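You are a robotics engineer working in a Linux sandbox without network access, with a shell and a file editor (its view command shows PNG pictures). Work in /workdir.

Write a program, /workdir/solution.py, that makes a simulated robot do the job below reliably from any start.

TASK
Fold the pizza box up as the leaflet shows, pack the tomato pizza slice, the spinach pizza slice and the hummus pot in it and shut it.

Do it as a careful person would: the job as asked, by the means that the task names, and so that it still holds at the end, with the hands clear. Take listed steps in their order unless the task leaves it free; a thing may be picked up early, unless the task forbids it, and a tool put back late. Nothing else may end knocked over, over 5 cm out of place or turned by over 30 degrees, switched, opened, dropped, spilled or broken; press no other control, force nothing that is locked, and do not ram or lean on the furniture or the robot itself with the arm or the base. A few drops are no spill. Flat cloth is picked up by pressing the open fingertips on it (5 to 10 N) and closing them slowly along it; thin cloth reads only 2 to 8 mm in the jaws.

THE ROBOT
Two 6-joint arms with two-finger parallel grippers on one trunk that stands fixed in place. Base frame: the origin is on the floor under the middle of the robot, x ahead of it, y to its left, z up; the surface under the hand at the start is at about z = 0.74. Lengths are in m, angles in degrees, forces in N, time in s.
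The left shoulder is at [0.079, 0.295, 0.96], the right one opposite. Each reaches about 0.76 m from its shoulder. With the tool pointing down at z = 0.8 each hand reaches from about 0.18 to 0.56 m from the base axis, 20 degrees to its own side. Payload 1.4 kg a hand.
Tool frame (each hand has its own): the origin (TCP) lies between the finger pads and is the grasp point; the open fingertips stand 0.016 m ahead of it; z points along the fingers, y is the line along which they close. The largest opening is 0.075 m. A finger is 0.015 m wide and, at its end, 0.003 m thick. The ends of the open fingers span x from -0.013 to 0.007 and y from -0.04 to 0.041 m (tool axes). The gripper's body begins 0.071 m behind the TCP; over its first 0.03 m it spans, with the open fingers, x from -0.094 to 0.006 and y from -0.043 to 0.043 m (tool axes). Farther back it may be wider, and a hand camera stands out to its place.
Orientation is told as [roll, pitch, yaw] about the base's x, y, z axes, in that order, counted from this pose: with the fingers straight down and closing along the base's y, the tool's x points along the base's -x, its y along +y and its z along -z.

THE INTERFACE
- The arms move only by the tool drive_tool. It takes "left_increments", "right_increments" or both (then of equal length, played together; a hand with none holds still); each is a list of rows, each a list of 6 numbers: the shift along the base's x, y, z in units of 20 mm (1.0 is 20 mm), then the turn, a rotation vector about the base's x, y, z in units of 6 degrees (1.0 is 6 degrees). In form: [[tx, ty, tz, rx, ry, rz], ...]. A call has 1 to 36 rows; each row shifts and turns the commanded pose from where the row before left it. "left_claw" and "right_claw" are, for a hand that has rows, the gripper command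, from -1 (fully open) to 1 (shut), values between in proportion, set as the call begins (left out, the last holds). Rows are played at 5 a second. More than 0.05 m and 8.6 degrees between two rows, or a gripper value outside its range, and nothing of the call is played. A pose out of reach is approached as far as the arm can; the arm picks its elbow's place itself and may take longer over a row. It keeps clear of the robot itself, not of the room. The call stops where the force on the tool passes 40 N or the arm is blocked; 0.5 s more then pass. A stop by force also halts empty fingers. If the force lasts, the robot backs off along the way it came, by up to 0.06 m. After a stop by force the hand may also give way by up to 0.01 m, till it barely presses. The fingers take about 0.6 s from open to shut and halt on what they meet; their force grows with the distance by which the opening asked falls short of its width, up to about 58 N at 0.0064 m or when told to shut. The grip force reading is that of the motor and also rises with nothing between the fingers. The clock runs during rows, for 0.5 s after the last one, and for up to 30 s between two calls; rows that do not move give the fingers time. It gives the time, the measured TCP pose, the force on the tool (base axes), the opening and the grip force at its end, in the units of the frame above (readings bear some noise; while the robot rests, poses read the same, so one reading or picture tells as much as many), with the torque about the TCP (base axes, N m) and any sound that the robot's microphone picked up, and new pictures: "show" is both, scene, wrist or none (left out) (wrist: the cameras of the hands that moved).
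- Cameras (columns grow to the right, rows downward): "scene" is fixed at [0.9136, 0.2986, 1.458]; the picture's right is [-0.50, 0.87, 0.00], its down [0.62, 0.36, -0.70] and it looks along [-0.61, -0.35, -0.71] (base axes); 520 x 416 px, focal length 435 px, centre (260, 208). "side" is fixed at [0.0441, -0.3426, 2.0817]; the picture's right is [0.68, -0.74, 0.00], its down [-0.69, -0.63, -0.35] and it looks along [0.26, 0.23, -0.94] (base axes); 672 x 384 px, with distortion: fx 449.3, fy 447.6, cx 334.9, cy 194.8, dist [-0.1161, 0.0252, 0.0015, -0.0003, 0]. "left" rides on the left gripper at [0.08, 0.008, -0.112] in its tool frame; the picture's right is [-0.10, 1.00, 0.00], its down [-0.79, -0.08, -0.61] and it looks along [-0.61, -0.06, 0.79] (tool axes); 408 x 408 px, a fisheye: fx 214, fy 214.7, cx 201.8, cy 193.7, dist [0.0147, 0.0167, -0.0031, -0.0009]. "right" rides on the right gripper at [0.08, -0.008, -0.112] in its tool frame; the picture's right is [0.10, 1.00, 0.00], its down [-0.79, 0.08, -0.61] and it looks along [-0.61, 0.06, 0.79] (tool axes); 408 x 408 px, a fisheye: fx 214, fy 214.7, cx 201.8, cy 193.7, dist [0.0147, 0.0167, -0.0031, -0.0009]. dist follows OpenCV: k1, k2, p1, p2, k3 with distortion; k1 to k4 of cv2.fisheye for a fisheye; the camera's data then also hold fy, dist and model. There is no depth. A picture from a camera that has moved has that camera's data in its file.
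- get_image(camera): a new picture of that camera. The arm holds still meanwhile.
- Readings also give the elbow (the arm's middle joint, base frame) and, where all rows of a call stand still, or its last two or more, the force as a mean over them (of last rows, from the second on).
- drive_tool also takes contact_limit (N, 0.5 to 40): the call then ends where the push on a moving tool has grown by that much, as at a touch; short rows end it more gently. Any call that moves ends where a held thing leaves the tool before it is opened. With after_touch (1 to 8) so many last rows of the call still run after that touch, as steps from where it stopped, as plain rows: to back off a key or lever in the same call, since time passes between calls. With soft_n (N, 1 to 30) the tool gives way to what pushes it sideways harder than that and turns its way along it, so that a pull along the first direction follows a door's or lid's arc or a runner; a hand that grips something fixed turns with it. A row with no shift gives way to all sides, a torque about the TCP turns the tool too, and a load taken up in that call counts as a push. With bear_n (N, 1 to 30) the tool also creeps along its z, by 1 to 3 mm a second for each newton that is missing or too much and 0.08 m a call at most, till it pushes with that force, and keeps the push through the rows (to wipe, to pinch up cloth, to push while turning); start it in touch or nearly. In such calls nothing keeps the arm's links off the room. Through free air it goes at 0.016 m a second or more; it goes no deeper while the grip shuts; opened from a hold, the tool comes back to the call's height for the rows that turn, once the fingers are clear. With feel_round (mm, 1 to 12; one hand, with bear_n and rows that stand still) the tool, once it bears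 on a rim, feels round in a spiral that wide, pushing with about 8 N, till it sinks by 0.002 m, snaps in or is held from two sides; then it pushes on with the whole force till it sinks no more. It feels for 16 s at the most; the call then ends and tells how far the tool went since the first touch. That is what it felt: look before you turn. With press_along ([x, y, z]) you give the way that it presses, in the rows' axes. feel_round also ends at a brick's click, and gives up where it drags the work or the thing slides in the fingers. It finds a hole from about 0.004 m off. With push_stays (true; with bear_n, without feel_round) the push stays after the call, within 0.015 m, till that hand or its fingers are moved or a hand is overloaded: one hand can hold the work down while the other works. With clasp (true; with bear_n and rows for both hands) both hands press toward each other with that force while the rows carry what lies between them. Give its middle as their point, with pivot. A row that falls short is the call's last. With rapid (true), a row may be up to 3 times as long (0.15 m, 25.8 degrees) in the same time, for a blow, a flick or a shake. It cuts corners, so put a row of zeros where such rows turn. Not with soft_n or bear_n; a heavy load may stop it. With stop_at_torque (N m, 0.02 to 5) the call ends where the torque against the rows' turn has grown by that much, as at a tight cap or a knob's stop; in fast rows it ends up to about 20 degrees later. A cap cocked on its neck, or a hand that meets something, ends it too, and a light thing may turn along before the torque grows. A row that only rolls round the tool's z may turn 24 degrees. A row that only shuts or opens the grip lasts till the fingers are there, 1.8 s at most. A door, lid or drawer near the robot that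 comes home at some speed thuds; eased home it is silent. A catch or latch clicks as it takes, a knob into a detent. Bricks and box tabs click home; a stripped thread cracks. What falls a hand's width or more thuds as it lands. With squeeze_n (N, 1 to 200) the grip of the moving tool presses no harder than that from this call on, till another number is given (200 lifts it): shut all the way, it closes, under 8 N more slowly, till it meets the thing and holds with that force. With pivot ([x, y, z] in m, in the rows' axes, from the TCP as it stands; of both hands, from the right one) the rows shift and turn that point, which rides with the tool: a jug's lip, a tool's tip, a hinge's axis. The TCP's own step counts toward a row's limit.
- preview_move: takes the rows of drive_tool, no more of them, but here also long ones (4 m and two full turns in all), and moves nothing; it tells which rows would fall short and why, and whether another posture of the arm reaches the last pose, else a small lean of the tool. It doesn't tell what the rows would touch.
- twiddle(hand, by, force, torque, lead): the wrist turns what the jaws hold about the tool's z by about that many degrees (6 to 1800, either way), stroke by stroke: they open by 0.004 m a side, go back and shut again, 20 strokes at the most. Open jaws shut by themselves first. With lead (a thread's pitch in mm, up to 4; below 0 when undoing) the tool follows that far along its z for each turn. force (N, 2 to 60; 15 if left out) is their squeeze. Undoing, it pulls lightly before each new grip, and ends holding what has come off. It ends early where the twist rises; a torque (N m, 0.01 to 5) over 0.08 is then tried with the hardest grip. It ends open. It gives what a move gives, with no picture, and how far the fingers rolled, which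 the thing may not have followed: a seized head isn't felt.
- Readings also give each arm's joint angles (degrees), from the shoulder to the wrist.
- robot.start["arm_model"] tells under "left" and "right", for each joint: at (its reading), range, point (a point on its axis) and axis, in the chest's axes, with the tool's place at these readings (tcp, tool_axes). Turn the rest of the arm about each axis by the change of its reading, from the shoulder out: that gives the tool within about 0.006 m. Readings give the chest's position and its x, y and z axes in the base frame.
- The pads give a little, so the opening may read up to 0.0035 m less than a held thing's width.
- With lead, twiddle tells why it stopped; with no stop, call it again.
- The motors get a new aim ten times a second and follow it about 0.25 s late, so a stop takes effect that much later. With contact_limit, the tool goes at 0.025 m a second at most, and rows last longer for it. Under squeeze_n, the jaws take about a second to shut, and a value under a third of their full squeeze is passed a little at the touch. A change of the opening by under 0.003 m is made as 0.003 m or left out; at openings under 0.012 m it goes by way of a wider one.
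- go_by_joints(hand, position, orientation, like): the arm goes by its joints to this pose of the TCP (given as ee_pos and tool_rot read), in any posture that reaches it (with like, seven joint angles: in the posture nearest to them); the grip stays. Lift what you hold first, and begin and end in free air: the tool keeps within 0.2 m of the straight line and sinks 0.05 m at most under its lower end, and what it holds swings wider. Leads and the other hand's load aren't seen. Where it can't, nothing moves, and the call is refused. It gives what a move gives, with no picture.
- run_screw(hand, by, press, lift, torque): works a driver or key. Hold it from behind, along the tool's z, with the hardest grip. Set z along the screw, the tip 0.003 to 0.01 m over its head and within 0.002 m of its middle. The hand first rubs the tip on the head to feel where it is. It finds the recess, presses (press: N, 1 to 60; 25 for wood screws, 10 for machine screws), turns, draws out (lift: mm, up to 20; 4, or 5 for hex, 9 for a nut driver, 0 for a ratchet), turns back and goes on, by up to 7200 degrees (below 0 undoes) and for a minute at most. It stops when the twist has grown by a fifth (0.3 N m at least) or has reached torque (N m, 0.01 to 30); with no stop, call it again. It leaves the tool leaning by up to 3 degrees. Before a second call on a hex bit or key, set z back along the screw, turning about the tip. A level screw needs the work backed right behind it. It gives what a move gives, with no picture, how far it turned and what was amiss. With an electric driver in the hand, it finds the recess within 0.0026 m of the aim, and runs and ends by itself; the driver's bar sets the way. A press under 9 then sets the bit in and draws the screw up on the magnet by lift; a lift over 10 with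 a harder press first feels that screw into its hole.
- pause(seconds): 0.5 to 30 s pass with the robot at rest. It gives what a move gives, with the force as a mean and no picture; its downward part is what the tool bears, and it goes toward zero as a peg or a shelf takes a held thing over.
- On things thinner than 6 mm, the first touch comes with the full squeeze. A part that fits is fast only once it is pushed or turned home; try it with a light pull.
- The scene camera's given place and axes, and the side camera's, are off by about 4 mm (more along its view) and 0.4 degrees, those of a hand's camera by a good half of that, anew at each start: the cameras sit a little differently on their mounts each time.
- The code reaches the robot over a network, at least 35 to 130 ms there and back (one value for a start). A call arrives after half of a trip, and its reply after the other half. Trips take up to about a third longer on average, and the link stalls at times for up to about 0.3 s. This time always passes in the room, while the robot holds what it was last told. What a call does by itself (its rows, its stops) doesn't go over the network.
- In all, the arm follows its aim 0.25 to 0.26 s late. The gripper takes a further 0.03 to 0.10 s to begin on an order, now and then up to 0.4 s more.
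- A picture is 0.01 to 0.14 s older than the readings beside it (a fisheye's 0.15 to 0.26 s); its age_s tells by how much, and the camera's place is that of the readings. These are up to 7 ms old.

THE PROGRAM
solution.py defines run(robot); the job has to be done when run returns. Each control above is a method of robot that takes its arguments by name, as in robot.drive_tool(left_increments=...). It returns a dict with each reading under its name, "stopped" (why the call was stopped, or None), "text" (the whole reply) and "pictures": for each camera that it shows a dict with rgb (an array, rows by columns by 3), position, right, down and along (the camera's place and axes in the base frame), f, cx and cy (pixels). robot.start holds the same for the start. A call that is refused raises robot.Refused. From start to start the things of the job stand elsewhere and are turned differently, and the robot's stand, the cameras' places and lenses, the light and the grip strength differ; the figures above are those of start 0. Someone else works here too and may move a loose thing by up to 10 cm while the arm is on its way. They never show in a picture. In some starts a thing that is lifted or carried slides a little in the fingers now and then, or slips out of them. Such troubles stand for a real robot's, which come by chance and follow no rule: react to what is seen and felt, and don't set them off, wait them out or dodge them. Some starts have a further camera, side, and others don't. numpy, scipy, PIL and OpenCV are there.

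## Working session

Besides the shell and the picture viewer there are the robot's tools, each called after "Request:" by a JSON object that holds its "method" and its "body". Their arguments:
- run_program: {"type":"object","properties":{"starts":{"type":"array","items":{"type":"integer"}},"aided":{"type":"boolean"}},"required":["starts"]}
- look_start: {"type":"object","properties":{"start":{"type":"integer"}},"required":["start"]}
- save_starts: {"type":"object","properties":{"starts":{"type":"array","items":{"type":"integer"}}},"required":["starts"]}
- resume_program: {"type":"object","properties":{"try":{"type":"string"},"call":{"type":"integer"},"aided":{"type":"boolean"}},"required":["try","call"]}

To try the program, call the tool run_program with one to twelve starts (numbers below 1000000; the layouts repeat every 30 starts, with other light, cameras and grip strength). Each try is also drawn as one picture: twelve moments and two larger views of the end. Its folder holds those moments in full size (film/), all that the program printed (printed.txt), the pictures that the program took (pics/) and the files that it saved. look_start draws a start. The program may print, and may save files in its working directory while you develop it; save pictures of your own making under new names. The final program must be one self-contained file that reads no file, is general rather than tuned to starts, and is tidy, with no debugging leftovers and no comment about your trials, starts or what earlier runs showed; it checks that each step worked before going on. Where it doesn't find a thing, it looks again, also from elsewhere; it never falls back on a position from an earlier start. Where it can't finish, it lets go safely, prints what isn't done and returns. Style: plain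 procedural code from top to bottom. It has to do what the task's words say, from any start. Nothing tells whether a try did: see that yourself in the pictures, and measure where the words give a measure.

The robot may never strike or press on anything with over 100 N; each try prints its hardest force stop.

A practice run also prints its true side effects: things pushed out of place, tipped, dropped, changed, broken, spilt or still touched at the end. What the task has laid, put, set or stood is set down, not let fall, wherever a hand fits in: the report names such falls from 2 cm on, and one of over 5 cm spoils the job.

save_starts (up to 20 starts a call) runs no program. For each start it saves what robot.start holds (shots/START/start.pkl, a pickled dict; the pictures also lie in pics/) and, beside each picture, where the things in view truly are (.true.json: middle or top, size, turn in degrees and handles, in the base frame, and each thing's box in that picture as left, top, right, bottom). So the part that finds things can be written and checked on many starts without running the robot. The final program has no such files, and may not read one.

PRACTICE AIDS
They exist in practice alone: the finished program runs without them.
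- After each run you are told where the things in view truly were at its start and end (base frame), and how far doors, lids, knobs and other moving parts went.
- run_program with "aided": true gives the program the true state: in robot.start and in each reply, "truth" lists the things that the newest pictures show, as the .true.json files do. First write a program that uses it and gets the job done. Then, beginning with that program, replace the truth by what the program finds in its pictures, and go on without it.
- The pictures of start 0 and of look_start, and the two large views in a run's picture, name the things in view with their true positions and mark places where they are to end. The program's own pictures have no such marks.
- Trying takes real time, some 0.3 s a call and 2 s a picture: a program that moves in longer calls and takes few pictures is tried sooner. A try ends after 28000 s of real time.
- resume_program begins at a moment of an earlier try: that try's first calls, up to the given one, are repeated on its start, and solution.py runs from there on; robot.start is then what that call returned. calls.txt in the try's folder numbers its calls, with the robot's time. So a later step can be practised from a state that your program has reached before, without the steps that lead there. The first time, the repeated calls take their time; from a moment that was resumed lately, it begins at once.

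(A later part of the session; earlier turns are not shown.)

```bash
cd /workdir && cat src/c_arm.py src/e_place.py src/i_main.py
```

```text
from b_track import *


# ---------------------------------------------------------------- the arms

HANDS = ("left", "right")
OTHER = dict(zip(HANDS, HANDS[::-1]))
JOINTS = [0, 1, 3, 4, 5, 6]
STIFFNESS = np.array([80.0, 80, 80, 10, 10, 10])       # N m per radian
FLEX = np.array([0.03, 0.035, 0.065, 0.065, 0.1, 0])   # the share of a joint's give that its reading misses
MOST_LEAD = 15.0                                       # degrees by which a joint's command may lead
MOST_GAP = (0.106, 0.135)                              # m at the tool, under a weak and a strong push; more counts as blocked
STRETCHED, BENT = 24.0, 42.0                           # degrees: the straightest elbow that is of use, and for fine work
TIP = (0, 0, 16)                                       # mm: between the fingertips, in the tool's frame
WIDEST = 75.0                                          # mm
TABLE = 0.74
SHORTFALL = re.compile(r"out of reach.*\(row (\d+): (.*); short by ([\d.]+) m and ([\d.]+) degrees")

world = {}                                             # the robot, its last reply and all that is known of the scene


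class Halted(Exception):
    """A move ended against something, or what the hand worked on was not as it should be."""


class NotDone(Exception):
    """A step could not be finished."""


def start_arms(robot):
    reply = robot.start
    world.update(robot=robot, reply=reply, heard="")
    for hand in HANDS:
        model = reply["arm_model"][hand]
        chest = pose(reply["chest position"], np.array(reply["chest axes"]).T)
        u, _, vt = np.linalg.svd(chest[:3, :3] @ np.array(model["tool_axes"]).T)
        world[hand] = {
            "points": apply(chest, np.array(model["point"])[JOINTS]),
            "axes": np.array([unit(chest[:3, :3] @ model["axis"][k]) for k in JOINTS]),
            "at": np.array(model["at"])[JOINTS], "range": np.array(model["range"])[JOINTS],
            "tool": pose(apply(chest, model["tcp"]), u @ vt),
            "command": read_pose(reply, hand), "adrift": False,
            "offset": np.zeros(6),                     # true joint angles less those read
            "lag": np.array([[0.33, 1.05, 0.45, 0.55, 0.75, 0.45],           # command less reading, turning up
                             [-0.37, -1.15, -0.9, -0.47, -0.8, -0.6]]),      # and turning down
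            "push": np.zeros(6),                       # force and torque that the tool is asked to exert
        }
        world[hand]["range"][2, 0] = STRETCHED


def forward(hand, joints):
    """The tool's pose at these joint angles, and its Jacobian."""
    arm = world[hand]
    T, points, axes = np.eye(4), [], []
    for point, axis, angle in zip(arm["points"], arm["axes"], joints - arm["at"]):
        points.append(apply(T, point))
        axes.append(T[:3, :3] @ axis)
        T = T @ about(point, axis * angle)
    T = T @ arm["tool"]
    return T, np.hstack([np.cross(axes, T[:3, 3] - points), axes]).T


def pose_error(goal, T):
    return np.r_[goal[:3, 3] - T[:3, 3], cv2.Rodrigues(goal[:3, :3] @ T[:3, :3].T)[0].ravel()]


def solve(hand, goal, joints):
    """Joint angles for a tool pose, from a guess near by, and whether they meet it."""
    for _ in range(25):
        T, J = forward(hand, joints)
        error = pose_error(goal, T)
        if np.abs(error).max() < 2e-5:
            return joints, True
        step = np.degrees(np.linalg.solve(J.T @ J + 1e-6 * np.eye(6), J.T @ error))
        joints = joints + step / max(1.0, np.abs(step).max() / 25)
    return joints, False


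def reach_for(hand, goal, joints):
    """Joint angles for the next pose of a path; at the end of its reach, the tool leans rather than falls short."""
    limits = world[hand]["range"] + world[hand]["offset"][:, None] + [2, -2]
    found, met = solve(hand, goal, joints)
    if met and np.array_equal(found, np.clip(found, *limits.T)):
        return found
    weight = np.repeat([1, 0.04], 3)
    for _ in range(8):
        T, J = forward(hand, joints)
        error = pose_error(goal, T) * weight
        bounds = np.radians(limits.T - joints)
        joints = joints + 0.7 * np.degrees(lsq_linear(J * weight[:, None], error, bounds, "bvls").x)
    if np.linalg.norm(error) > 0.015:
        raise Halted("a pose is out of reach")
    return joints


def joint_room(hand, goal, elbow=STRETCHED):
    """By how many degrees the joints stay within their ranges at a pose; below zero where it is out of reach."""
    arm = world[hand]
    way = goal[:3, 3] - arm["points"][0]
    heading = np.degrees(np.arctan2(way[1], way[0])) * np.sign(arm["axes"][0][2])
    joints, met = solve(hand, goal, np.array([heading, 45.0, 90, 45, 90, 0]))
    joints = (joints - arm["offset"] + 180) % 360 - 180
    return min(*(joints - arm["range"][:, 0]), *(arm["range"][:, 1] - joints), joints[2] - elbow) if met else -90.0


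def read_joints(hand):
    reply = world["reply"]
    return solve(hand, read_pose(reply, hand), np.array(reply[hand + "_joint angles"])[JOINTS])[0]


def give(hand, joints, push):
    """How far each joint's command has to lead for the tool to push with this force and torque."""
    J = forward(hand, joints)[1]
    lead = J.T @ push / STIFFNESS
    gap = np.linalg.norm(J[:3] @ lead) + 1e-9
    most = np.interp(np.linalg.norm(push[:3]) * min(1, MOST_GAP[1] / gap), (20, 24), MOST_GAP)
    return np.degrees(lead) / max(1.0, np.degrees(np.abs(lead).max()) / MOST_LEAD, gap / most)


def true_joints(hand):
    joints = read_joints(hand) + world[hand]["offset"]
    return joints - FLEX * give(hand, joints, world[hand]["push"])


def true_pose(hand):
    return forward(hand, true_joints(hand))[0]


def correct(hand, T, joints):
    """Learn the joints' offsets from where the tool is found to be at these angles."""
    world[hand]["offset"] = world[hand]["offset"] + solve(hand, T, joints)[0] - joints


def opening(hand):
    return world["reply"][hand + "_opening"] * 1000


def wrench(T, at, force):
    """Force and torque about the TCP, for a force in the box's axes at a point of the tool (mm), and a torque if given."""
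    load = (np.r_[force, 0, 0, 0][:6].reshape(2, 3) @ world["box"][:3, :3].T).ravel()
    return load + np.r_[0, 0, 0, np.cross(T[:3, :3] @ mm(*at), load[:3])]


def between(a, b, step, turn_step=4.0):
    """Poses from after a up to b, evenly spaced."""
    shift, spin = b[:3, 3] - a[:3, 3], turn_vector(b[:3, :3] @ a[:3, :3].T)
    count = int(max(1, np.ceil(np.linalg.norm(shift) / step), np.ceil(np.linalg.norm(spin) / turn_step)))
    return [pose(a[:3, 3] + shift * k / count, turn(spin * k / count) @ a[:3, :3]) for k in range(1, count + 1)]


def command_pose(hand, joints):
    limits = world[hand]["range"]
    return forward(hand, np.clip(joints, limits[:, 0] + 1.5, limits[:, 1] - 1.5))[0]


def commands_for(hand, path, pushes):
    """Commands that make the soft, rubbing joints follow a path of true poses and exert the given pushes."""
    arm = world[hand]
    joints = [true_joints(hand)]
    for goal in path:
        joints.append(reach_for(hand, goal, joints[-1]))
    joints = np.array(joints)
    loads = [(1 + FLEX) * give(hand, q, push) for q, push in zip(joints, [arm["push"]] + pushes)]
    steps = np.diff(joints, axis=0)
    middle, half = arm["lag"].mean(0), (arm["lag"][0] - arm["lag"][1]) / 2
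    aims, lead = [], np.zeros(6)
    for k in range(len(steps)):
        ahead = steps[k:k + 3].sum(0) if k + 1 < len(steps) else steps[max(0, k - 2):].sum(0)
        lead = np.where(np.abs(ahead) > 0.06, np.sign(ahead), lead * 0.7)
        if k == 0:
            aims.append(joints[0] + middle + half * lead * 0.8 + loads[0])
        aims.append(joints[k + 1] + middle + half * lead + loads[k + 1])
    arm["push"] = pushes[-1]
    return [command_pose(hand, q - arm["offset"]) for q in aims], joints


def fell_short(hand, reply, poses):
    """After a row that the arm could not reach, note what is commanded now. Gives the poses left, moved off what was in the way."""
    row, reason, far, angle = SHORTFALL.search(reply["text"]).groups()
    a, b = poses[int(row) - 1:int(row) + 1]
    step = pose_error(b, a)
    sizes = np.array([np.linalg.norm(step[:3]) * 1000, np.degrees(np.linalg.norm(step[3:]))])
    share = np.clip(1 - sizes @ [float(far) * 1000, float(angle)] / (sizes @ sizes + 1e-9), 0, 1)
    world[hand].update(command=pose(a[:3, 3] + share * step[:3], turn(share * np.degrees(step[3:])) @ a[:3, :3]), adrift=True)
    if "other arm" in reason:
        away = unit((true_pose(hand) - true_pose(OTHER[hand]))[:3, 3] * [1, 1, 0])
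    else:
        away = np.array([1.0, 0, 0]) if "body" in reason else unit(world[hand]["points"][1] - b[:3, 3])
    return [pose(0.005 * away) @ T for T in poses[int(row):]]


def play(hand, poses, jaws=None, **options):
    """Send commanded poses to a hand. Gives whether all were played; a push that is only held up is no reason to halt."""
    arm, shortfalls = world[hand], 0
    bearing = arm["push"].any() or np.linalg.norm(arm["command"][:3, 3] - world["reply"][hand + "_ee_pos"]) > 0.03
    if jaws is not None:
        options[hand + "_claw"] = float(np.clip(1 - 2 * jaws / WIDEST, -1, 1))
    while poses:
        path = [arm["command"]]
        for goal in poses:
            path += between(path[-1], goal, 0.045, 8.0)
        steps = [pose_error(b, a) for a, b in zip(path, path[1:37])]
        options[hand + "_increments"] = [np.r_[step[:3] / 0.02, np.degrees(step[3:]) / 6].round(5).tolist() for step in steps]
        arm["command"], poses = path[len(steps)], path[37:]
        reply = world["reply"] = world["robot"].drive_tool(**options)
        world["heard"] += " ".join(line for line in reply["text"].split("\n") if line.startswith("heard"))
        if reply["stopped"]:
            pushes = {one: world[one]["push"] for one in HANDS}
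            for one in HANDS:
                world[one].update(command=read_pose(reply, one), push=np.zeros(6), adrift=False)
            if pushes[OTHER[hand]].any():
                lean_on(OTHER[hand], pushes[OTHER[hand]])
            if "left the tool" in reply["stopped"] or "blocked" in reply["stopped"] and bearing:
                return False
            raise Halted(reply["stopped"])
        if SHORTFALL.search(reply["text"]):
            poses, shortfalls = fell_short(hand, reply, path), shortfalls + 1
            if shortfalls > 6:
                raise Halted("a pose was out of reach")
    return True


def restart_command(hand):
    """Make the commanded pose known again after the arm has fallen short of it."""
    reply = world["reply"]
    world["reply"] = world["robot"].go_by_joints(hand=hand, position=reply[hand + "_ee_pos"], orientation=reply[hand + "_tool_rot"],
                                                 like=reply[hand + "_joint angles"])
    world[hand].update(command=read_pose(reply, hand), push=np.zeros(6), adrift=False)


def lean_on(hand, push):
    """Exert a force and torque from where the tool stands."""
    arm = world[hand]
    for _ in range(3):
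        joints, arm["push"] = true_joints(hand), push
        if play(hand, [command_pose(hand, joints - arm["offset"] + arm["lag"].mean(0) + (1 + FLEX) * give(hand, joints, push))] * 2):
            return
    raise Halted("a push could not be kept up")


def follow(hand, path, push=(0, 0, 0), at=TIP, jaws=None, rest=1, fade=4, **options):
    """Take the tool along true poses, one a row, while its push (N, box axes) goes over to the given ones."""
    arm = world[hand]
    forces = np.broadcast_to(np.asarray(push, float), (len(path), np.shape(push)[-1]))
    for _ in range(4):
        shares = np.minimum(1, np.arange(1, len(path) + 1) / min(len(path), fade))
        pushes = [arm["push"] * (1 - share) + share * wrench(T, at, force) for T, force, share in zip(path, forces, shares)]
        commands, joints = commands_for(hand, path, pushes)
        if play(hand, commands + commands[-1:] * rest, jaws, **options):
            return joints
        here = true_pose(hand)
        nearest = np.argmin([np.linalg.norm(pose_error(T, here) * [1, 1, 1, 0.1, 0.1, 0.1]) for T in path])
        left = np.minimum(np.arange(nearest, max(len(path), nearest + 3)), len(path) - 1)
        path, forces = [path[k] for k in left], forces[left]
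    raise Halted("the move was cut short again and again")


def stay(hand, rows, push=(0, 0, 0), **options):
    follow(hand, [true_pose(hand)] * rows, push, **options)


def move(hand, *goals, step=0.02, **options):
    """Go through free air by way of these poses, easing in at the end, and learn how far the joints lag."""
    arm, path = world[hand], [true_pose(hand)]
    for goal in goals:
        if len(path) == 1 or np.abs(pose_error(goal, path[-1])).max() > 1e-4:
            path += between(path[-1], goal, step, 5.0)
    last = pose_error(path[-1], path[-2])
    ending = [pose(path[-1][:3, 3] - last[:3] * f, turn(-np.degrees(last[3:]) * f) @ path[-1][:3, :3]) for f in (0.45, 0.15, 0)]
    joints = follow(hand, path[1:-1] + ending, **options)
    if len(joints) > 4 and joints[-4:, 2].min() > BENT + 12 and "push" not in options and not arm["adrift"]:
        reached = read_joints(hand)
        lag, last = solve(hand, arm["command"], reached)[0] - reached, joints[-1] - joints[-4]
        for j in np.where((np.abs(last) > 0.4) & (np.abs(last) < 5))[0]:
            way = int(last[j] < 0)
            if abs(lag[j] - arm["lag"][way, j]) < 1.0:
                arm["lag"][way, j] += 0.3 * np.clip(lag[j] - arm["lag"][way, j], -0.5, 0.5)


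def settle(hand, goal, within=1.2):
    """Nudge the tool till it is within so many mm of its goal; a joint that has hardly any way to go is left alone."""
    arm = world[hand]
    weight = np.array([1000, 1000, 700, 60, 60, 40.0])
    middle, half = arm["lag"].mean(0), (arm["lag"][0] - arm["lag"][1]) / 2
    for _ in range(4):
        joints = read_joints(hand)
        T, J = forward(hand, joints + arm["offset"])
        error = pose_error(goal, T) * weight
        if np.linalg.norm(error[:3]) < within and np.linalg.norm(error[3:]) < 1.5:
            break
        used = np.ones(6, bool)
        while True:
            step = np.zeros(6)
            step[used] = np.degrees(np.linalg.lstsq(J[:, used] * weight[:, None], error, rcond=0.002)[0])
            size = np.where(used, np.abs(step), np.inf)
            if size.min() > 0.2 or used.sum() == 2:
                break
            used[size.argmin()] = False
        aims = [joints + middle + f * step + g * half * np.sign(step) for f, g in ((0, 0.6), (0.6, 0.9), (1, 0.95))]
        play(hand, [command_pose(hand, q) for q in aims])


def steer(hand, path, pushes, at=TIP, extra=(0, 0, 0), gain=0.5, **options):
    """Follow a short stretch in touch with the work. Gives the push to add on the next one, to make up what it fell short."""
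    pushes = np.array(pushes, float)
    pushes[..., :3] += extra
    follow(hand, path, pushes, at, **options)
    T, J = forward(hand, true_joints(hand))
    J = J[:3] + np.cross(J[3:].T, T[:3, :3] @ mm(*at)).T
    short = apply(path[-1], mm(*at)) - apply(T, mm(*at))
    more = np.clip(gain * np.linalg.solve(J @ (J / STIFFNESS).T, short) @ world["box"][:3, :3], -1.5, 1.5)
    world[hand]["push"] = world[hand]["push"] + wrench(T, at, more)
    return extra + more


# Poses over the box are given in mm in its frame.

def facing(yaw=0, lean=0, tilt=0):
    """The tool's axes: turned by yaw, its fingertips tilted away from the robot and then leant toward the front wall."""
    return turn([lean, 0, 0]) @ turn([0, -tilt, 0]) @ tool_matrix(0, 0, yaw)


def spot(point, axes, at=TIP, frame=None):
    """The tool's pose that has a point of it at a place over the box, or in another frame."""
    return (world["box"] if frame is None else frame) @ pose(mm(*point) - axes @ mm(*at), axes)


def where(hand, at=TIP):
    return apply(inverse(world["box"]) @ true_pose(hand), mm(*at)) * 1000


def raised(T, height):
    return pose(mm(0, 0, height)) @ T


def lifted(T, height):
    """The pose, raised if need be till the fingertips are so many mm over the table."""
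    return raised(T, max(0, height - (apply(T, mm(*TIP))[2] - TABLE) * 1000))


def approach(hand, goal, height=105, **options):
    """Go to a pose by way of a safe height."""
    move(hand, lifted(true_pose(hand), height), lifted(goal, height), goal, step=0.03, **options)


def stretches(way, rows):
    """The rows of numbers that lead evenly from each line of a table to the next."""
    way = np.array(way, float)
    return [np.linspace(a, b, rows + 1)[1:] for a, b in zip(way, way[1:])]
from d_see import *


# ---------------------------------------------------------------- holding the box and sliding it to where it can be worked on

TRUNK = 0.187                                          # m: the least x for any part of a hand; more when it bears down
FOLLOWS = 0.8                                          # the share of a drag under the fingertips that the blank goes along


def press_down(hand, u, v, axes, press, jaws=0):
    """Set the fingertips on a flat part of the box and bear down on it."""
    approach(hand, spot((u, v, 95), axes), jaws=jaws, squeeze_n=200)
    look(hand)
    move(hand, spot((u, v, 15), axes))
    settle(hand, spot((u, v, 15), axes), 2)
    move(hand, spot((u, v, 4.5), axes), step=0.004, push=(0, 0, 0))
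    follow(hand, [spot((u, v, 4.5), axes)] * 4, (0, 0, -press / 2))
    brace(hand, (0, 0, -press))
    if np.linalg.norm(where(hand) - (u, v, 4)) > 20:
        raise Halted("the hand did not come down on the box")


def brace(hand, force):
    lean_on(hand, wrench(true_pose(hand), TIP, force))


def let_up(hand, height=100):
    T = true_pose(hand)
    follow(hand, [T] * 4 + [raised(T, 3), raised(T, 8)])
    move(hand, lifted(T, height))


def park(hand, **options):
    goal = over_table(0.3, 0.25 if hand == "left" else -0.28, 0.98, 15)
    if np.linalg.norm(true_pose(hand)[:3, 3] - goal[:3, 3]) > 0.02:
        approach(hand, goal, 225 if world["angles"]["back"] > 20 else 130, **options)
    if world[hand]["adrift"]:
        restart_command(hand)


def hand_points(jaws):
    """Points on the outside of a hand, in the tool's frame."""
    side = np.array([(7, jaws / 2 + 3, 16), (7, jaws / 2 + 24, -55), (7, 43, -100), (-94, 43, -100), (-94, 43, -65), (-8, jaws / 2 + 3, 16)])
    face = np.linspace(side[[0, 5]], [(-14, jaws / 2 + 24, -55), (-38, jaws / 2 + 22, -55)], 6)
    camera = [(x, 20, z) for x in (66, 94) for z in (-98, -126)] + [(50, 5, -135), (25, 5, -155)]
    points = np.vstack([*np.linspace(side, np.roll(side, 1, 0), 6, endpoint=False), *face, camera, (-44, 40, -170), (-44, 45, -220)])
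    return np.vstack([points, points * [1, -1, 1]]) / 1000


def clearance(things, points):
    """How many mm these points keep from the other things and from the wall."""
    return 1000 * min(things.query(points, distance_upper_bound=0.05)[0].min(), 0.05, points[:, 1].min() - world["wall"])


# For each stage: the best place for the box (x, y, heading), a point of it that the table has to bear,
# and the hands' hardest poses there (hand, fingertips, yaw, lean, tilt, jaws).
STATIONS = {
    "start": ((0.38, -0.135, 8), (-104, 0), [
        ("right", (-114, 0, 0), 90, 0, 0, 50), ("right", (-110, 0, 20), 90, 0, -42, 50), ("right", (-112, -35, 5), 90, 28, 0, 75),
        ("left", (0, 60, 3), 0, -35, 12, 0), ("left", (0, 60, 95), 0, -35, 12, 0)]),
    "sides": ((0.38, -0.135, 8), (-60, 50), [
        ("right", (121, 0, 0), 90, 0, 0, 62), ("right", (121, 0, 95), 90, 0, 0, 62),
        ("right", (0, 166, 0), 0, 0, 0, 62), ("right", (0, 166, 95), 0, 0, 0, 62),
        ("right", (118, -35, 5), 90, 28, 0, 75), ("right", (-91, 0, 30), 90, 0, 0, 40), ("left", (-45, 50, 3), 0, -35, 0, 0)]),
    "ears": ((0.38, -0.135, 8), (-50, 0), [
        ("right", (88, 122, 31), -75, 0, 0, 50), ("right", (88, 122, 100), -75, 0, 0, 50), ("right", (100, -122, 100), 90, 0, 0, 50),
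        ("right", (-92, -111, 31), -90, 0, 0, 50), ("right", (-100, 111, 100), 100, 0, 0, 50), ("right", (77, 36, 31), 72, 0, 0, 0),
        ("left", (55, 172, 3), 0, -42, 0, 0)]),
    "front": ((0.38, -0.135, 8), (-45, 80), [
        ("left", (-10, 197, 2), 0, -30, 0, 0), ("left", (-10, 131, 4), 0, 12, 15, 0), ("left", (-10, 104, 35), 0, -40, 15, 75),
        ("left", (-10, 68, 25), 0, 0, 15, 36), ("left", (-10, 78, 100), 0, 0, 15, 36), ("left", (-10, 110, 105), 0, 5, 15, 36),
        ("left", (0, 78, 90), -90, -8, 0, 60), ("right", (-10, -35, 3), 0, 17, 0, 0)]),
    "near wing": ((0.38, -0.05, 6), (-104, -220), [
        ("right", (-105, -220, 18), 90, 0, -42, 42), ("right", (-107, -220, 0), 90, 0, 0, 42), ("right", (-107, -220, 95), 90, 0, 0, 42)]),
    "lid": ((0.38, -0.05, 6), (-75, -220), [
        ("right", (112, -220, 0), 90, 0, 0, 54), ("right", (112, -220, 95), 90, 0, 0, 54),
        ("right", (0, -309, 0), 0, 0, 0, 75), ("right", (-100, -187, 5), 90, 12, 0, 75), ("right", (-54, -304, 80), 0, 15, 30, 66),
        ("right", (-20, -57, 215), 0, -22, 30, 0), ("right", (-20, -210, 160), 0, -52, 30, 0),
        ("left", (0, -58, 3), 0, -20, 0, 0), ("left", (0, -58, 95), 0, -20, 0, 0), ("left", (0, -10, 3), 0, -27, 8, 0)]),
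    "pack": ((0.38, -0.05, 6), (-70, 0), [
        ("left", (-27, -37, 5), 0, 0, 21, 55), ("left", (-27, -37, 75), 0, 0, 7, 55), ("left", (53, -4, 5), 0, 0, 23, 60),
        ("left", (53, -4, 75), 0, 0, 23, 60)]),
    "shut": ((0.38, -0.05, 6), (-70, 0), [
        ("right", (0, -272, 205), 0, 15, 0, 0), ("right", (0, -246, 87), 0, 26, 0, 0), ("right", (0, -138, 90), 0, 45, 0, 75),
        ("right", (0, -38, 48), 0, 10, 0, 75), ("left", (0, 110, 38), 0, -33, 8, 0), ("left", (0, 70, 70), 0, -20, 8, 0)]),
}


def station_cost(stage, box, things, enough):
    """How ill a place for the box suits a stage: too near to things, the wall or the table's edge, or out of reach."""
    _, borne, poses = STATIONS[stage]
    edges, now = box_points(box), box_points(world["box"])
    short = [10 - clearance(things, edges), 1000 * (edges[:, 0].max() - world["far limit"]),
             12 - 1000 * (apply(box, mm(*borne, 0))[0] - world["near edge"]),
             min(6, clearance(things, now)) - clearance(things, np.vstack([box_points(T) for T in between(world["box"], box, 0.02, 6)]))]
    cost = (np.maximum(0, short) ** 2).sum() / 2
    for hand, point, yaw, lean, tilt, jaws in poses:
        if cost < enough:
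            T = spot(point, facing(yaw, lean, tilt), frame=box)
            points = apply(T, hand_points(jaws))
            cost += max(0, 10 - clearance(things, points), 1000 * (TRUNK - points[points[:, 2] < 0.88, 0].min(initial=1)) + 30 * (point[2] < 4)) ** 2 / 2
            cost += min(100, max(0, 4 - joint_room(hand, T)) ** 2)
    return cost


def choose_station(stage):
    """The place for the box that suits a stage best; where it stands, unless another is clearly better."""
    best, things, scale = STATIONS[stage][0], obstacles(), (0.025, 0.035, 7)
    spins = np.arange(-6, 5) * 4.0 if wall_stands() else heading(world["box"]) - best[2]
    steps = np.stack(np.meshgrid(np.arange(-6, 10) * 0.01, np.arange(-12, 10) * 0.0125, spins), -1).reshape(-1, 3)
    chosen = world["box"]
    steps = np.vstack([steps, np.r_[chosen[:2, 3], heading(chosen)] - best])
    costs = ((steps / scale)[:, :2 + wall_stands()] ** 2).sum(1)
    least = 0.8 * costs[-1] + station_cost(stage, chosen, things, np.inf) - 3
    for k in np.argsort(costs):
        if costs[k] < least:
            x, y, angle = best + steps[k]
            box = pose([x, y, TABLE], turn([0, 0, angle]))
            cost = costs[k] + station_cost(stage, box, things, least - costs[k])
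            if cost < least:
                chosen, least = box, cost
    return chosen


def wall_stands():
    return world["angles"]["near side"] > 70


def carry_box(goal):
    """Pinch the near side wall and take the box to another place."""
    def at(z):
        return spot((-91.5 - 36 * cosd(world["angles"]["near side"]), 0, z), facing(90))

    approach("right", at(90), jaws=40, squeeze_n=200)
    look("right")
    move("right", at(31), step=0.01)
    settle("right", at(30), 2)
    follow("right", [at(30)] * 5, jaws=0, squeeze_n=40)
    grip = inverse(world["box"]) @ true_pose("right")
    try:
        follow("right", [T @ grip for T in between(world["box"], goal, 0.008, 2.5)])
        settle("right", goal @ grip, 2)
    finally:
        world["box"] = level(true_pose("right") @ inverse(grip))
    stay("right", 3, jaws=40, squeeze_n=200)
    move("right", lifted(true_pose("right"), 110))
    look("right", *world["cameras"], shift=0.008)


def slide_blank(goal):
    """Slide the flat blank along under the fingertips; it follows them only in part, and does not turn."""
    press_down("right", -20, -25, facing(0, 0, 12), 8)
    T, way = true_pose("right"), (goal - world["box"])[:3, 3]
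    follow("right", between(T, pose(way / FOLLOWS) @ T, 0.003), 3.3 * unit(way) @ world["box"][:3, :3] - [0, 0, 8], fade=1)
    world["box"] = level(pose((true_pose("right") - T)[:3, 3] * FOLLOWS) @ world["box"])
    let_up("right", 130)
    look("right", *world["cameras"], shift=0.005 + 0.3 * np.linalg.norm(way))


def place_box(stage):
    for _ in range(4):
        goal = choose_station(stage)
        if np.linalg.norm(pose_error(goal, world["box"]) * [1, 1, 1, 0.2, 0.2, 0.2]) < 0.008:
            break
        park("left")
        (carry_box if wall_stands() else slide_blank)(goal)
from h_shut import *


# ---------------------------------------------------------------- the job

def clear_hands():
    """Let go of the box, and take both hands up and away."""
    for hand in HANDS:
        stay(hand, 4, jaws=opening(hand) + 12 if opening(hand) > 1 else None, squeeze_n=200)
    for hand in sorted(HANDS, key=lambda hand: -true_pose(hand)[2, 3]):
        if where(hand)[2] < 200:
            move(hand, true_pose(hand) @ pose([0, 0, -0.04]))
        park(hand)


def look_all_round():
    """See how the box stands, from one place after another."""
    for x, y in ((0.3, 0.12), (0.36, 0.04), (0.26, 0.2)):
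        move("left", over_table(x, y, 0.98, 15), jaws=WIDEST, step=0.03)
        try:
            look("left", "right", *world["cameras"], shift=0.15)
            return
        except Halted:
            pass
    raise NotDone("the box was lost from sight")


def until_done(step, failure, tries=4):
    """A step does what is still missing of it, and tells whether it is then seen to be done."""
    for _ in range(tries):
        try:
            if step():
                return
        except Halted:
            clear_hands()
            look_all_round()
    raise NotDone(failure)


def run(robot):
    start_arms(robot)
    try:
        survey()
        until_done(raise_near_side, "the near side wall is not up")
        until_done(raise_far_side, "the far side wall is not up")
        until_done(fold_ears, "the ears are not folded in")
        until_done(fold_front, "the front wall is not rolled over and latched")
        until_done(raise_lid_parts, "the lid's wings and flap are not up")
        until_done(stand_back, "the back wall is not up")
        until_done(pack_next, "not all of the food is packed", 12)
        until_done(shut_lid, "the lid is not shut")
    except (NotDone, Halted, robot.Refused) as trouble:
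        print("Not done:", trouble)
    clear_hands()
```

```bash
cd /workdir && cat src/d_see.py src/a_geom.py
```

```text
from c_arm import *


# ---------------------------------------------------------------- looking

JOINT_DOUBT = np.array([0.3, 0.5, 0.5, 0.8, 0.8, 0.8])     # degrees by which a joint's offset may change between looks
LOOKOUTS = ((0.28, 0.15, 8, 0), (0.36, 0.33, 20, -10), (0.47, 0.12, 28, -10), (0.36, 0.0, 10, -10), (0.52, 0.0, 35, -25))
CELLS = np.stack(np.meshgrid(np.arange(0.15, 0.8, 0.01), np.arange(0.06, 0.5, 0.01), TABLE + np.arange(0.005, 0.1, 0.015), indexing="ij"), -1)


def view_of(camera, picture, doubt=1.0):
    if camera in HANDS:
        T, J = forward(camera, true_joints(camera))
        J = J * np.repeat([np.pi / 180, 1], 3)[:, None] * JOINT_DOUBT * doubt
        covariance = J @ J.T + np.diag(np.repeat([0.001, 0.1], 3)) ** 2
        view = make_view(picture, T @ world[camera]["mount"], T[:3, 3], covariance, world["near edge"])
        return dict(view, camera=camera, joints=true_joints(camera))
    T = world["cameras"].get(camera, camera_pose(picture))
    spread = [0.001, 0.06] if camera in world["cameras"] else [0.004, 0.35]
    return dict(make_view(picture, T, T[:3, 3], np.diag(np.repeat(spread, 3)) ** 2, world["near edge"]), camera=camera)


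def take_view(camera, doubt=1.0):
    return view_of(camera, world["robot"].get_image(camera=camera)["pictures"][camera], doubt)


def adopt(view):
    """Keep what a fit has shown about a camera's place."""
    if view["camera"] in HANDS:
        correct(view["camera"], view["pose"] @ inverse(world[view["camera"]]["mount"]), view["joints"])
    else:
        world["cameras"].setdefault(view["camera"], view["pose"])


def level(T):
    return pose([*T[:2, 3], TABLE], turn([0, 0, heading(T)]))


def heading(T):
    return np.degrees(np.arctan2(T[1, 0], T[0, 0]))


def expect(name, angle, doubt):
    """Note the angle that a crease should have now, for the next look to check."""
    world["angles"][name], world["doubts"][name], world["play"][name] = float(angle), doubt, 2.0


def track(**angles):
    """Note the angles that the hands hold these creases at, so nearly that the next look only has to adjust them."""
    for name, angle in angles.items():
        world["angles"][name], world["play"][name] = float(angle), 1.5 if name == "back" else 4.0
        world["doubts"].pop(name, None)


def best_angles(views, box, angles, name):
    """Try all angles of a crease that is in doubt; those of the front and back walls go together with the bend above."""
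    def rated(tries, index, reach):
        surprise = np.array([sum((one[key] - world["angles"][key]) ** 2 for key in one) for one in tries]) / world["doubts"][name] ** 2
        return scan_angles(views, box, [{**angles, **one} for one in tries], index, reach) - np.minimum(4, surprise / 2)

    def refined(one):
        spread = {**dict.fromkeys(HINGES, 0.1), **dict.fromkeys(one, 6.0)}
        found = fit_box([dict(view) for view in views], box, {**angles, **one}, [1e-4] * 3 + [0.01] * 3, spread, (8, 6, 4, 2))[1]
        return {key: found[key] for key in one}

    index = EDGES[edges_moved_by([name]) & ~edges_moved_by({"flap"} & set(world["doubts"]) - {name})]
    if name not in ("front", "back"):
        ears = [key for key in world["doubts"] if PANELS[key][0] == name and " ear" in key]
        steps = np.arange(-60 if " ear" in name else 0, np.clip(world["angles"][name] + 1.4 * world["doubts"][name], 100, 150), 2.0)
        tries = [{name: angle, **dict.fromkeys(ears, bend)} for bend in (0, -10, -20, -32)[:4 if ears else 1] for angle in steps]
        return tries[np.argmax(np.convolve(np.pad(rated(tries, index, 1.5), 1, "edge"), [1, 2, 1], "valid"))]
    best = []
    for walls in np.arange(0, 108, 3.0).reshape(-1, 4):
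        tries = [{"front": wall, "top": bend / 2, "inner": bend / 2} if name == "front" else {"back": wall, "lid": bend / 2}
                 for wall in walls[walls < 97] for bend in np.arange(0, 196, 6.0)]
        best.append(refined(tries[np.argmax(rated(tries, index[::2], 3.0))]))
    return best[np.argmax(rated(best, index, 1.5))]


def fit_state(views, box, shift):
    """The box's pose and angles that fit the views best, and the share of its edges that are found with them."""
    angles, doubts = dict(world["angles"]), world["doubts"]
    box_spread = [shift, shift, 0.0002, 0.1, 0.1, shift * 300]
    sure = EDGES[~edges_moved_by(doubts)]
    box, angles, _ = fit_box(views, box, angles, box_spread, world["play"], (14, 9, 6, 4), sure)
    scanned = [name for name in HINGES if name in doubts and name not in ("top", "inner")]
    for name in scanned * min(len(scanned), 2):
        angles.update(best_angles(views, box, angles, name))
    box, angles, _ = fit_box(views, box, angles, box_spread, {**world["play"], **dict.fromkeys(doubts, 6.0)}, (4, 3, 2))
    return box, angles, max(share_found(some, box, angles) for some in (views, [view for view in views if view["camera"] in HANDS]))


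def share_found(views, box, angles, index=EDGES):
    found, due = edge_support(views, box, angles, index)
    return found.sum() / (due.sum() + 10)


def registered(view, box):
    """The view with its camera's pose sought afresh, if that rides on a hand, for a box at this place."""
    if view["camera"] not in HANDS:
        return dict(view, pose=view["given"])
    angles, sure = world["angles"], EDGES[~edges_moved_by(world["doubts"])]
    seen = search_box([dict(view, pose=view["given"])], box, angles, 0.06, 8)
    tries = [dict(view, pose=T @ view["given"]) for T in (np.eye(4), box @ inverse(seen))]
    for one in tries:
        fit_box([one], box, angles, [1e-4] * 3 + [0.01] * 3, world["play"], (14, 9, 6, 4, 3), sure)
    return max(tries, key=lambda one: share_found([one], box, angles, sure))


def look(*cameras, shift=0.002):
    """Take pictures and bring up to date where the box and the hands are; search if the box is not where it was."""
    views = [take_view(camera) for camera in cameras]
    box, angles, share = fit_state(views, world["box"], shift)
    if share < 0.56:
        others = [dict(view, pose=view["given"]) for view in views]
        others += [take_view(camera) for camera in world["cameras"] if camera not in cameras]
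        found = search_box(others, world["box"], world["angles"], 0.14, 30)
        again = fit_state(others, found, 0.01)
        if min(share_found([view], *again[:2]) for view in others[:len(views)]) < 0.5:
            others = [registered(view, again[0]) for view in others]
            again = fit_state(others, again[0], 0.005)
        if again[2] > share:
            views, (box, angles, share) = others, again
    world["share"] = share
    if share < 0.4:
        raise Halted("the box was not seen")
    moved = np.linalg.norm(box[:2, 3] - world["box"][:2, 3])
    world.update(box=level(box), angles=angles, doubts={})
    for view in views:
        adopt(view)
    if moved > 0.03 + shift:
        raise Halted("the box has been moved")
    return views


def calibrate_mount(hand, reply):
    """Measure a hand camera's place from a picture of its open fingers, and keep the clearest result."""
    arm, picture = world[hand], reply["pictures"][hand]
    given = inverse(read_pose(reply, hand)) @ camera_pose(picture)
    mount, share = fit_mount(picture, given, 1 if hand == "right" else -1)
    if share > arm.get("mount share", -1):
        arm["mount"], arm["mount share"] = mount if share > 0.5 else given, share


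def over_table(x, y, z, tilt=0, yaw=0):
    return pose([x, y, z], turn([0, 0, yaw]) @ facing(tilt=tilt))


def find_blank():
    """Find the flat blank with all cameras, and with it where each camera truly is. Gives the views."""
    for x, y in ((0.29, 0.0), (0.25, 0.12), (0.33, -0.06)):
        move("right", over_table(x, -0.27 - y / 2, 0.98, 10), jaws=WIDEST, step=0.035)
        move("left", over_table(x, 0.16 + y, 0.98, 10), jaws=WIDEST, step=0.035)
        world["cameras"] = {}
        views = [take_view(camera) for camera in world["robot"].start["pictures"] if camera not in HANDS]
        box = search_box(views, pose([0.44, -0.12, TABLE]), world["angles"], 0.28, 180)
        x, y = np.clip(box[:2, 3], (0.36, -0.14), (0.45, 0))
        move("right", over_table(x - 0.08, y - 0.19, 0.95, 10), step=0.035)
        move("left", over_table(x - 0.08, y + 0.08, 0.95, 10), step=0.035)
        for hand in HANDS:
            reply = dict(world["reply"], **world["robot"].get_image(camera=hand))
            calibrate_mount(hand, reply)
            views.append(registered(view_of(hand, reply["pictures"][hand], 3.0), box))
        box = fit_state(views, box, 0.02)[0]
        if min(share_found([view], box, world["angles"]) for view in views[-2:]) > 0.6:
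            world["box"] = level(box)
            for view in views:
                adopt(view)
            return views
    raise NotDone("the box's blank was not found")


def table_end(views, axis, places, across):
    """Where along x or y, among these places, the pale table begins."""
    points = np.full((len(places), len(across), 3), TABLE)
    points[..., axis], points[..., 1 - axis] = places[:, None], across
    step, score = np.eye(3)[axis] * 0.008, 0
    for view in views:
        pale = 1 - ramp(view["brown"], 0.15, 0.3)
        score = score + (seen_at(view, pale * view["free"], points + step) * seen_at(view, 1 - pale, points - step)).mean(1)
    score = np.convolve(score, [1, 2, 3, 2, 1], "same") / 9
    return places[score.argmax()] if score.max() > 0.25 else places[0]


def box_points(box):
    """Points along the edges of the box as it is folded now, if it stood at this place."""
    panels = placed_panels(box, world["angles"])[EDGE_PANEL[::2]]
    return np.einsum("nij,nj->ni", panels[:, :3, :3], EDGE_POINT[::2]) + panels[:, :3, 3]


def food_rim(name, T, margin=0.0):
    """Points round the top and the bottom of a piece."""
    size = FOOD_SIZE[name]
    corners = np.sign(RING[3::6]) * (size / 2 + margin)
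    rim = RING * (size[0] / 2 + margin) if name == POT else np.linspace(corners, np.roll(corners, 1, 0), 20).reshape(-1, 3)
    return apply(T, np.vstack([rim, rim - [0, 0, size[2]]]))


def carve(view):
    """Strike out of the map of other things all cells round which a view shows only the table, the box or the food."""
    shapes = [apply(T, np.c_[outline, np.zeros(len(outline))])
              for T, (_, _, _, outline) in zip(placed_panels(world["box"], world["angles"]), PANELS.values())]
    known = np.zeros(view["brown"].shape, np.uint8)
    for shape in shapes + [food_rim(name, T, 0.008) for name, T in world["food"].items()]:
        rim = np.linspace(shape, np.roll(shape, 1, 0), 6).reshape(-1, 3)
        pixels = project(view["picture"], apply(inverse(view["pose"]), rim))
        cv2.fillConvexPoly(known, cv2.convexHull(pixels.round().astype(np.int32)), 1)
    clear = view["free"] * np.maximum(cv2.dilate(known, np.ones((5, 5), np.uint8)), view["brown"] < 0.27)
    room = cv2.distanceTransform(clear.astype(np.uint8), cv2.DIST_L2, 3) / view["picture"]["f"]
    world["taken"] &= seen_at(view, room, CELLS) * np.linalg.norm(CELLS - view["pose"][:3, 3], axis=-1) < 0.005


def obstacles(without=None):
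    """A search tree of points on the things on the table: all but the box, or all but one piece of food."""
    taken = world["taken"]
    standing = cv2.morphologyEx(taken[..., :2].all(2).astype(np.uint8), cv2.MORPH_OPEN, np.ones((3, 3), np.uint8))
    cells = CELLS[taken & (cv2.distanceTransform(1 - standing, cv2.DIST_L2, 3) < 2.5)[..., None]]
    points = [cells, cells + [0, 0, 0.01], [[0, 0, 0]]]
    points += [food_rim(name, T, margin) for name, T in world["food"].items() if name != without for margin in (0, -0.012)]
    if without:
        points += [box_points(world["box"])] + [food_rim(name, world["box"] @ T) for name, T in world["packed"].items()]
    return cKDTree(np.vstack(points))


def in_box(T):
    return (np.abs(apply(inverse(world["box"]), T[:3, 3])[:2]) < (0.091, 0.081)).all()


def find_food(name, views, near=pose([0.5, 0.12, TABLE]), reach=0.34):
    """Search the table, or the neighbourhood of a place, for a piece of food. Gives whether it showed clearly."""
    T = level(near) @ pose([0, 0, FOOD_SIZE[name][2] + CARD * (reach < 0.2 and in_box(near))])
    T, score = search_food(views, name, T, reach, 180 if reach > 0.05 else 15)
    if score > 0.55:
        world["food"][name] = T
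    return score > 0.55


def survey():
    """Find the blank, the food, the table's ends and what else stands on it."""
    world.update(angles=dict.fromkeys(HINGES, 0.0), play=dict.fromkeys(HINGES, 0.2), doubts={}, food={}, packed={}, attempts=[], box=np.eye(4))
    world["near edge"] = 0.0
    for hand in HANDS:
        calibrate_mount(hand, world["robot"].start)
    views = find_blank()
    for x, y, tilt, yaw in LOOKOUTS[:3]:
        world["near edge"] = table_end(views, 0, np.arange(0.08, 0.45, 0.002), np.arange(-0.45, 0.3, 0.01))
        move("left", over_table(x, y, 0.98, tilt, yaw), step=0.035)
        try:
            views += look("left")[:1]
        except Halted:
            views.append(take_view("left"))
    for name in FOOD_SIZE:
        find_food(name, [view for view in views if view["camera"] != "right"])
    world["wall"] = table_end(views, 1, np.arange(-0.8, -0.3, 0.002), world["near edge"] + np.arange(0.02, 0.35, 0.01))
    world["far limit"] = box_points(world["box"])[:, 0].max() + 0.03
    world["taken"] = CELLS[..., 0] > world["near edge"] + 0.015
    for view in views:
        if view["camera"] in HANDS:
            carve(view)
    return views
import re
from itertools import product

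import numpy as np
import cv2
from scipy.optimize import lsq_linear
from scipy.sparse.csgraph import dijkstra
from scipy.spatial import cKDTree
from scipy.spatial.transform import Rotation


# ---------------------------------------------------------------- poses

def unit(v):
    v = np.asarray(v, float)
    return v / np.linalg.norm(v)


def cosd(angle):
    return np.cos(np.radians(angle))


def sind(angle):
    return np.sin(np.radians(angle))


def mm(*values):
    return np.array(values, float) / 1000


def turn(vector_deg):
    return cv2.Rodrigues(np.radians(np.asarray(vector_deg, float)))[0]


def turn_vector(matrix):
    return Rotation.from_matrix(matrix).as_rotvec(degrees=True)


def pose(position=(0, 0, 0), matrix=None):
    T = np.eye(4)
    T[:3, 3] = position
    if matrix is not None:
        T[:3, :3] = matrix
    return T


def inverse(T):
    return pose(-T[:3, :3].T @ T[:3, 3], T[:3, :3].T)


def apply(T, points):
    return np.asarray(points, float) @ T[:3, :3].T + T[:3, 3]


def about(point, vector_deg):
    """The motion that turns space about a line through a point."""
    R = turn(vector_deg)
    return pose(np.asarray(point, float) - R @ np.asarray(point, float), R)


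def tool_matrix(roll, pitch, yaw):
    return Rotation.from_euler("xyz", [roll, pitch, yaw], degrees=True).as_matrix() @ np.diag([-1.0, 1.0, -1.0])


def read_pose(reply, hand):
    return pose(reply[hand + "_ee_pos"], tool_matrix(*reply[hand + "_tool_rot"]))


# ---------------------------------------------------------------- cameras

def camera_pose(picture):
    axes = np.stack([picture["right"], picture["down"], picture["along"]], 1)
    u, _, vt = np.linalg.svd(axes)
    return pose(picture["position"], u @ vt)


def project(picture, points):
    """Pixels of points that are given in the camera's own frame."""
    x, y, z = points[..., 0], points[..., 1], points[..., 2]
    if picture.get("model") == "fisheye":
        k = picture["dist"]
        r = np.hypot(x, y) + 1e-12
        angle = np.minimum(np.arctan2(r, z), 1.5)
        a2 = angle * angle
        scale = angle * (1 + a2 * (k[0] + a2 * (k[1] + a2 * (k[2] + a2 * k[3])))) / r
        x, y = x * scale, y * scale
    else:
        z = np.maximum(z, 1e-3)
        x, y = np.clip(x / z, -1.5, 1.5), np.clip(y / z, -1.5, 1.5)
        if picture.get("dist") is not None:
            k1, k2, p1, p2, k3 = picture["dist"]
            r2 = x * x + y * y
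            scale = 1 + r2 * (k1 + r2 * (k2 + r2 * k3))
            x, y = (x * scale + 2 * p1 * x * y + p2 * (r2 + 2 * x * x),
                    y * scale + p1 * (r2 + 2 * y * y) + 2 * p2 * x * y)
    return np.stack([picture["f"] * x + picture["cx"], picture.get("fy", picture["f"]) * y + picture["cy"]], -1)


def sample(image, pixels):
    flat = pixels.reshape(-1, pixels.shape[-2], 2).astype(np.float32)
    values = cv2.remap(image, flat[..., 0], flat[..., 1], cv2.INTER_LINEAR, borderMode=cv2.BORDER_CONSTANT)
    return values.reshape(pixels.shape[:-1] + image.shape[2:])


# ---------------------------------------------------------------- the blank
# Box frame, in m: origin on the table under the floor's middle, x to the far side wall, y to the front wall.

CARD = 0.0026
MID = CARD / 2


def mirrored(half):
    return half + [(-x, y) for x, y in reversed(half)]


def blank_panels():
    """name: (parent, point on the crease, axis of the fold, outline), as the blank lies flat."""
    panels = {
        "floor": (None, (0, 0), (1, 0), mirrored([(91.5, -81.5), (91.5, 81.5)])),
        "front": ("floor", (0, 81.5), (1, 0), mirrored([(91.5, 81.5), (91.5, 130.6)])),
        "top": ("front", (0, 130.6), (1, 0), mirrored([(88.2, 130.6), (88.2, 137.4)])),
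        "inner": ("top", (0, 137.4), (1, 0), mirrored([(88.2, 137.4), (86.2, 184.2), (67, 184.2), (65, 187),
                                                        (35, 187), (33, 184.2)])),
        "back": ("floor", (0, -81.5), (-1, 0), mirrored([(91.5, -130.8), (91.5, -81.5)])),
        "lid": ("back", (0, -130.8), (-1, 0), mirrored([(87, -284.2), (87, -130.8)])),
        "flap": ("lid", (0, -284.2), (-1, 0), mirrored([(70.5, -324.5), (82, -284.2)])),
    }
    for name, s in (("far", 1), ("near", -1)):
        def side(points):
            return [(s * x, y) for x, y in points][::s]
        panels[name + " side"] = ("floor", (s * 91.5, 0), (0, -s),
                                  side([(91.5, -78.3), (140.6, -78.3), (140.6, 78.3), (91.5, 78.3)]))
        panels[name + " front ear"] = (name + " side", (0, 78.3), (1, 0),
                                       side([(94.5, 78.3), (138.8, 78.3), (138.8, 119), (128, 137.5), (94.5, 137.5)]))
        panels[name + " back ear"] = (name + " side", (0, -78.3), (-1, 0),
                                      side([(94.5, -133.5), (128, -133.5), (138.8, -115), (138.8, -78.3), (94.5, -78.3)]))
        panels[name + " wing"] = ("lid", (s * 87, 0), (0, -s),
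                                  side([(87, -275.7), (127.6, -261), (127.6, -180), (116.3, -157.7), (104.3, -143.7), (87, -135)]))
    return {name: (parent, np.array([*point, 0]) / 1000 + [0, 0, MID], np.array([*axis, 0.0]), np.array(outline) / 1000)
            for name, (parent, point, axis, outline) in panels.items()}


PANELS = blank_panels()
HINGES = [name for name in PANELS if name != "floor"]


def panel_poses(angles):
    """For each panel, the motion that takes it from where it lies flat to where it stands at these fold angles."""
    poses = {"floor": np.eye(4)}
    for name in HINGES:
        parent, point, axis, _ = PANELS[name]
        poses[name] = poses[parent] @ about(point, axis * angles.get(name, 0.0))
    return poses


def inside(outline, points):
    """Which of the points lie within a polygon."""
    a, b = outline, np.roll(outline, -1, 0)
    x, y = points[..., 0, None], points[..., 1, None]
    spans = (a[:, 1] > y) != (b[:, 1] > y)
    cross = a[:, 0] + (y - a[:, 1]) * (b[:, 0] - a[:, 0]) / (b[:, 1] - a[:, 1] + 1e-15)
    return (spans & (x < cross)).sum(-1) % 2 == 1
```

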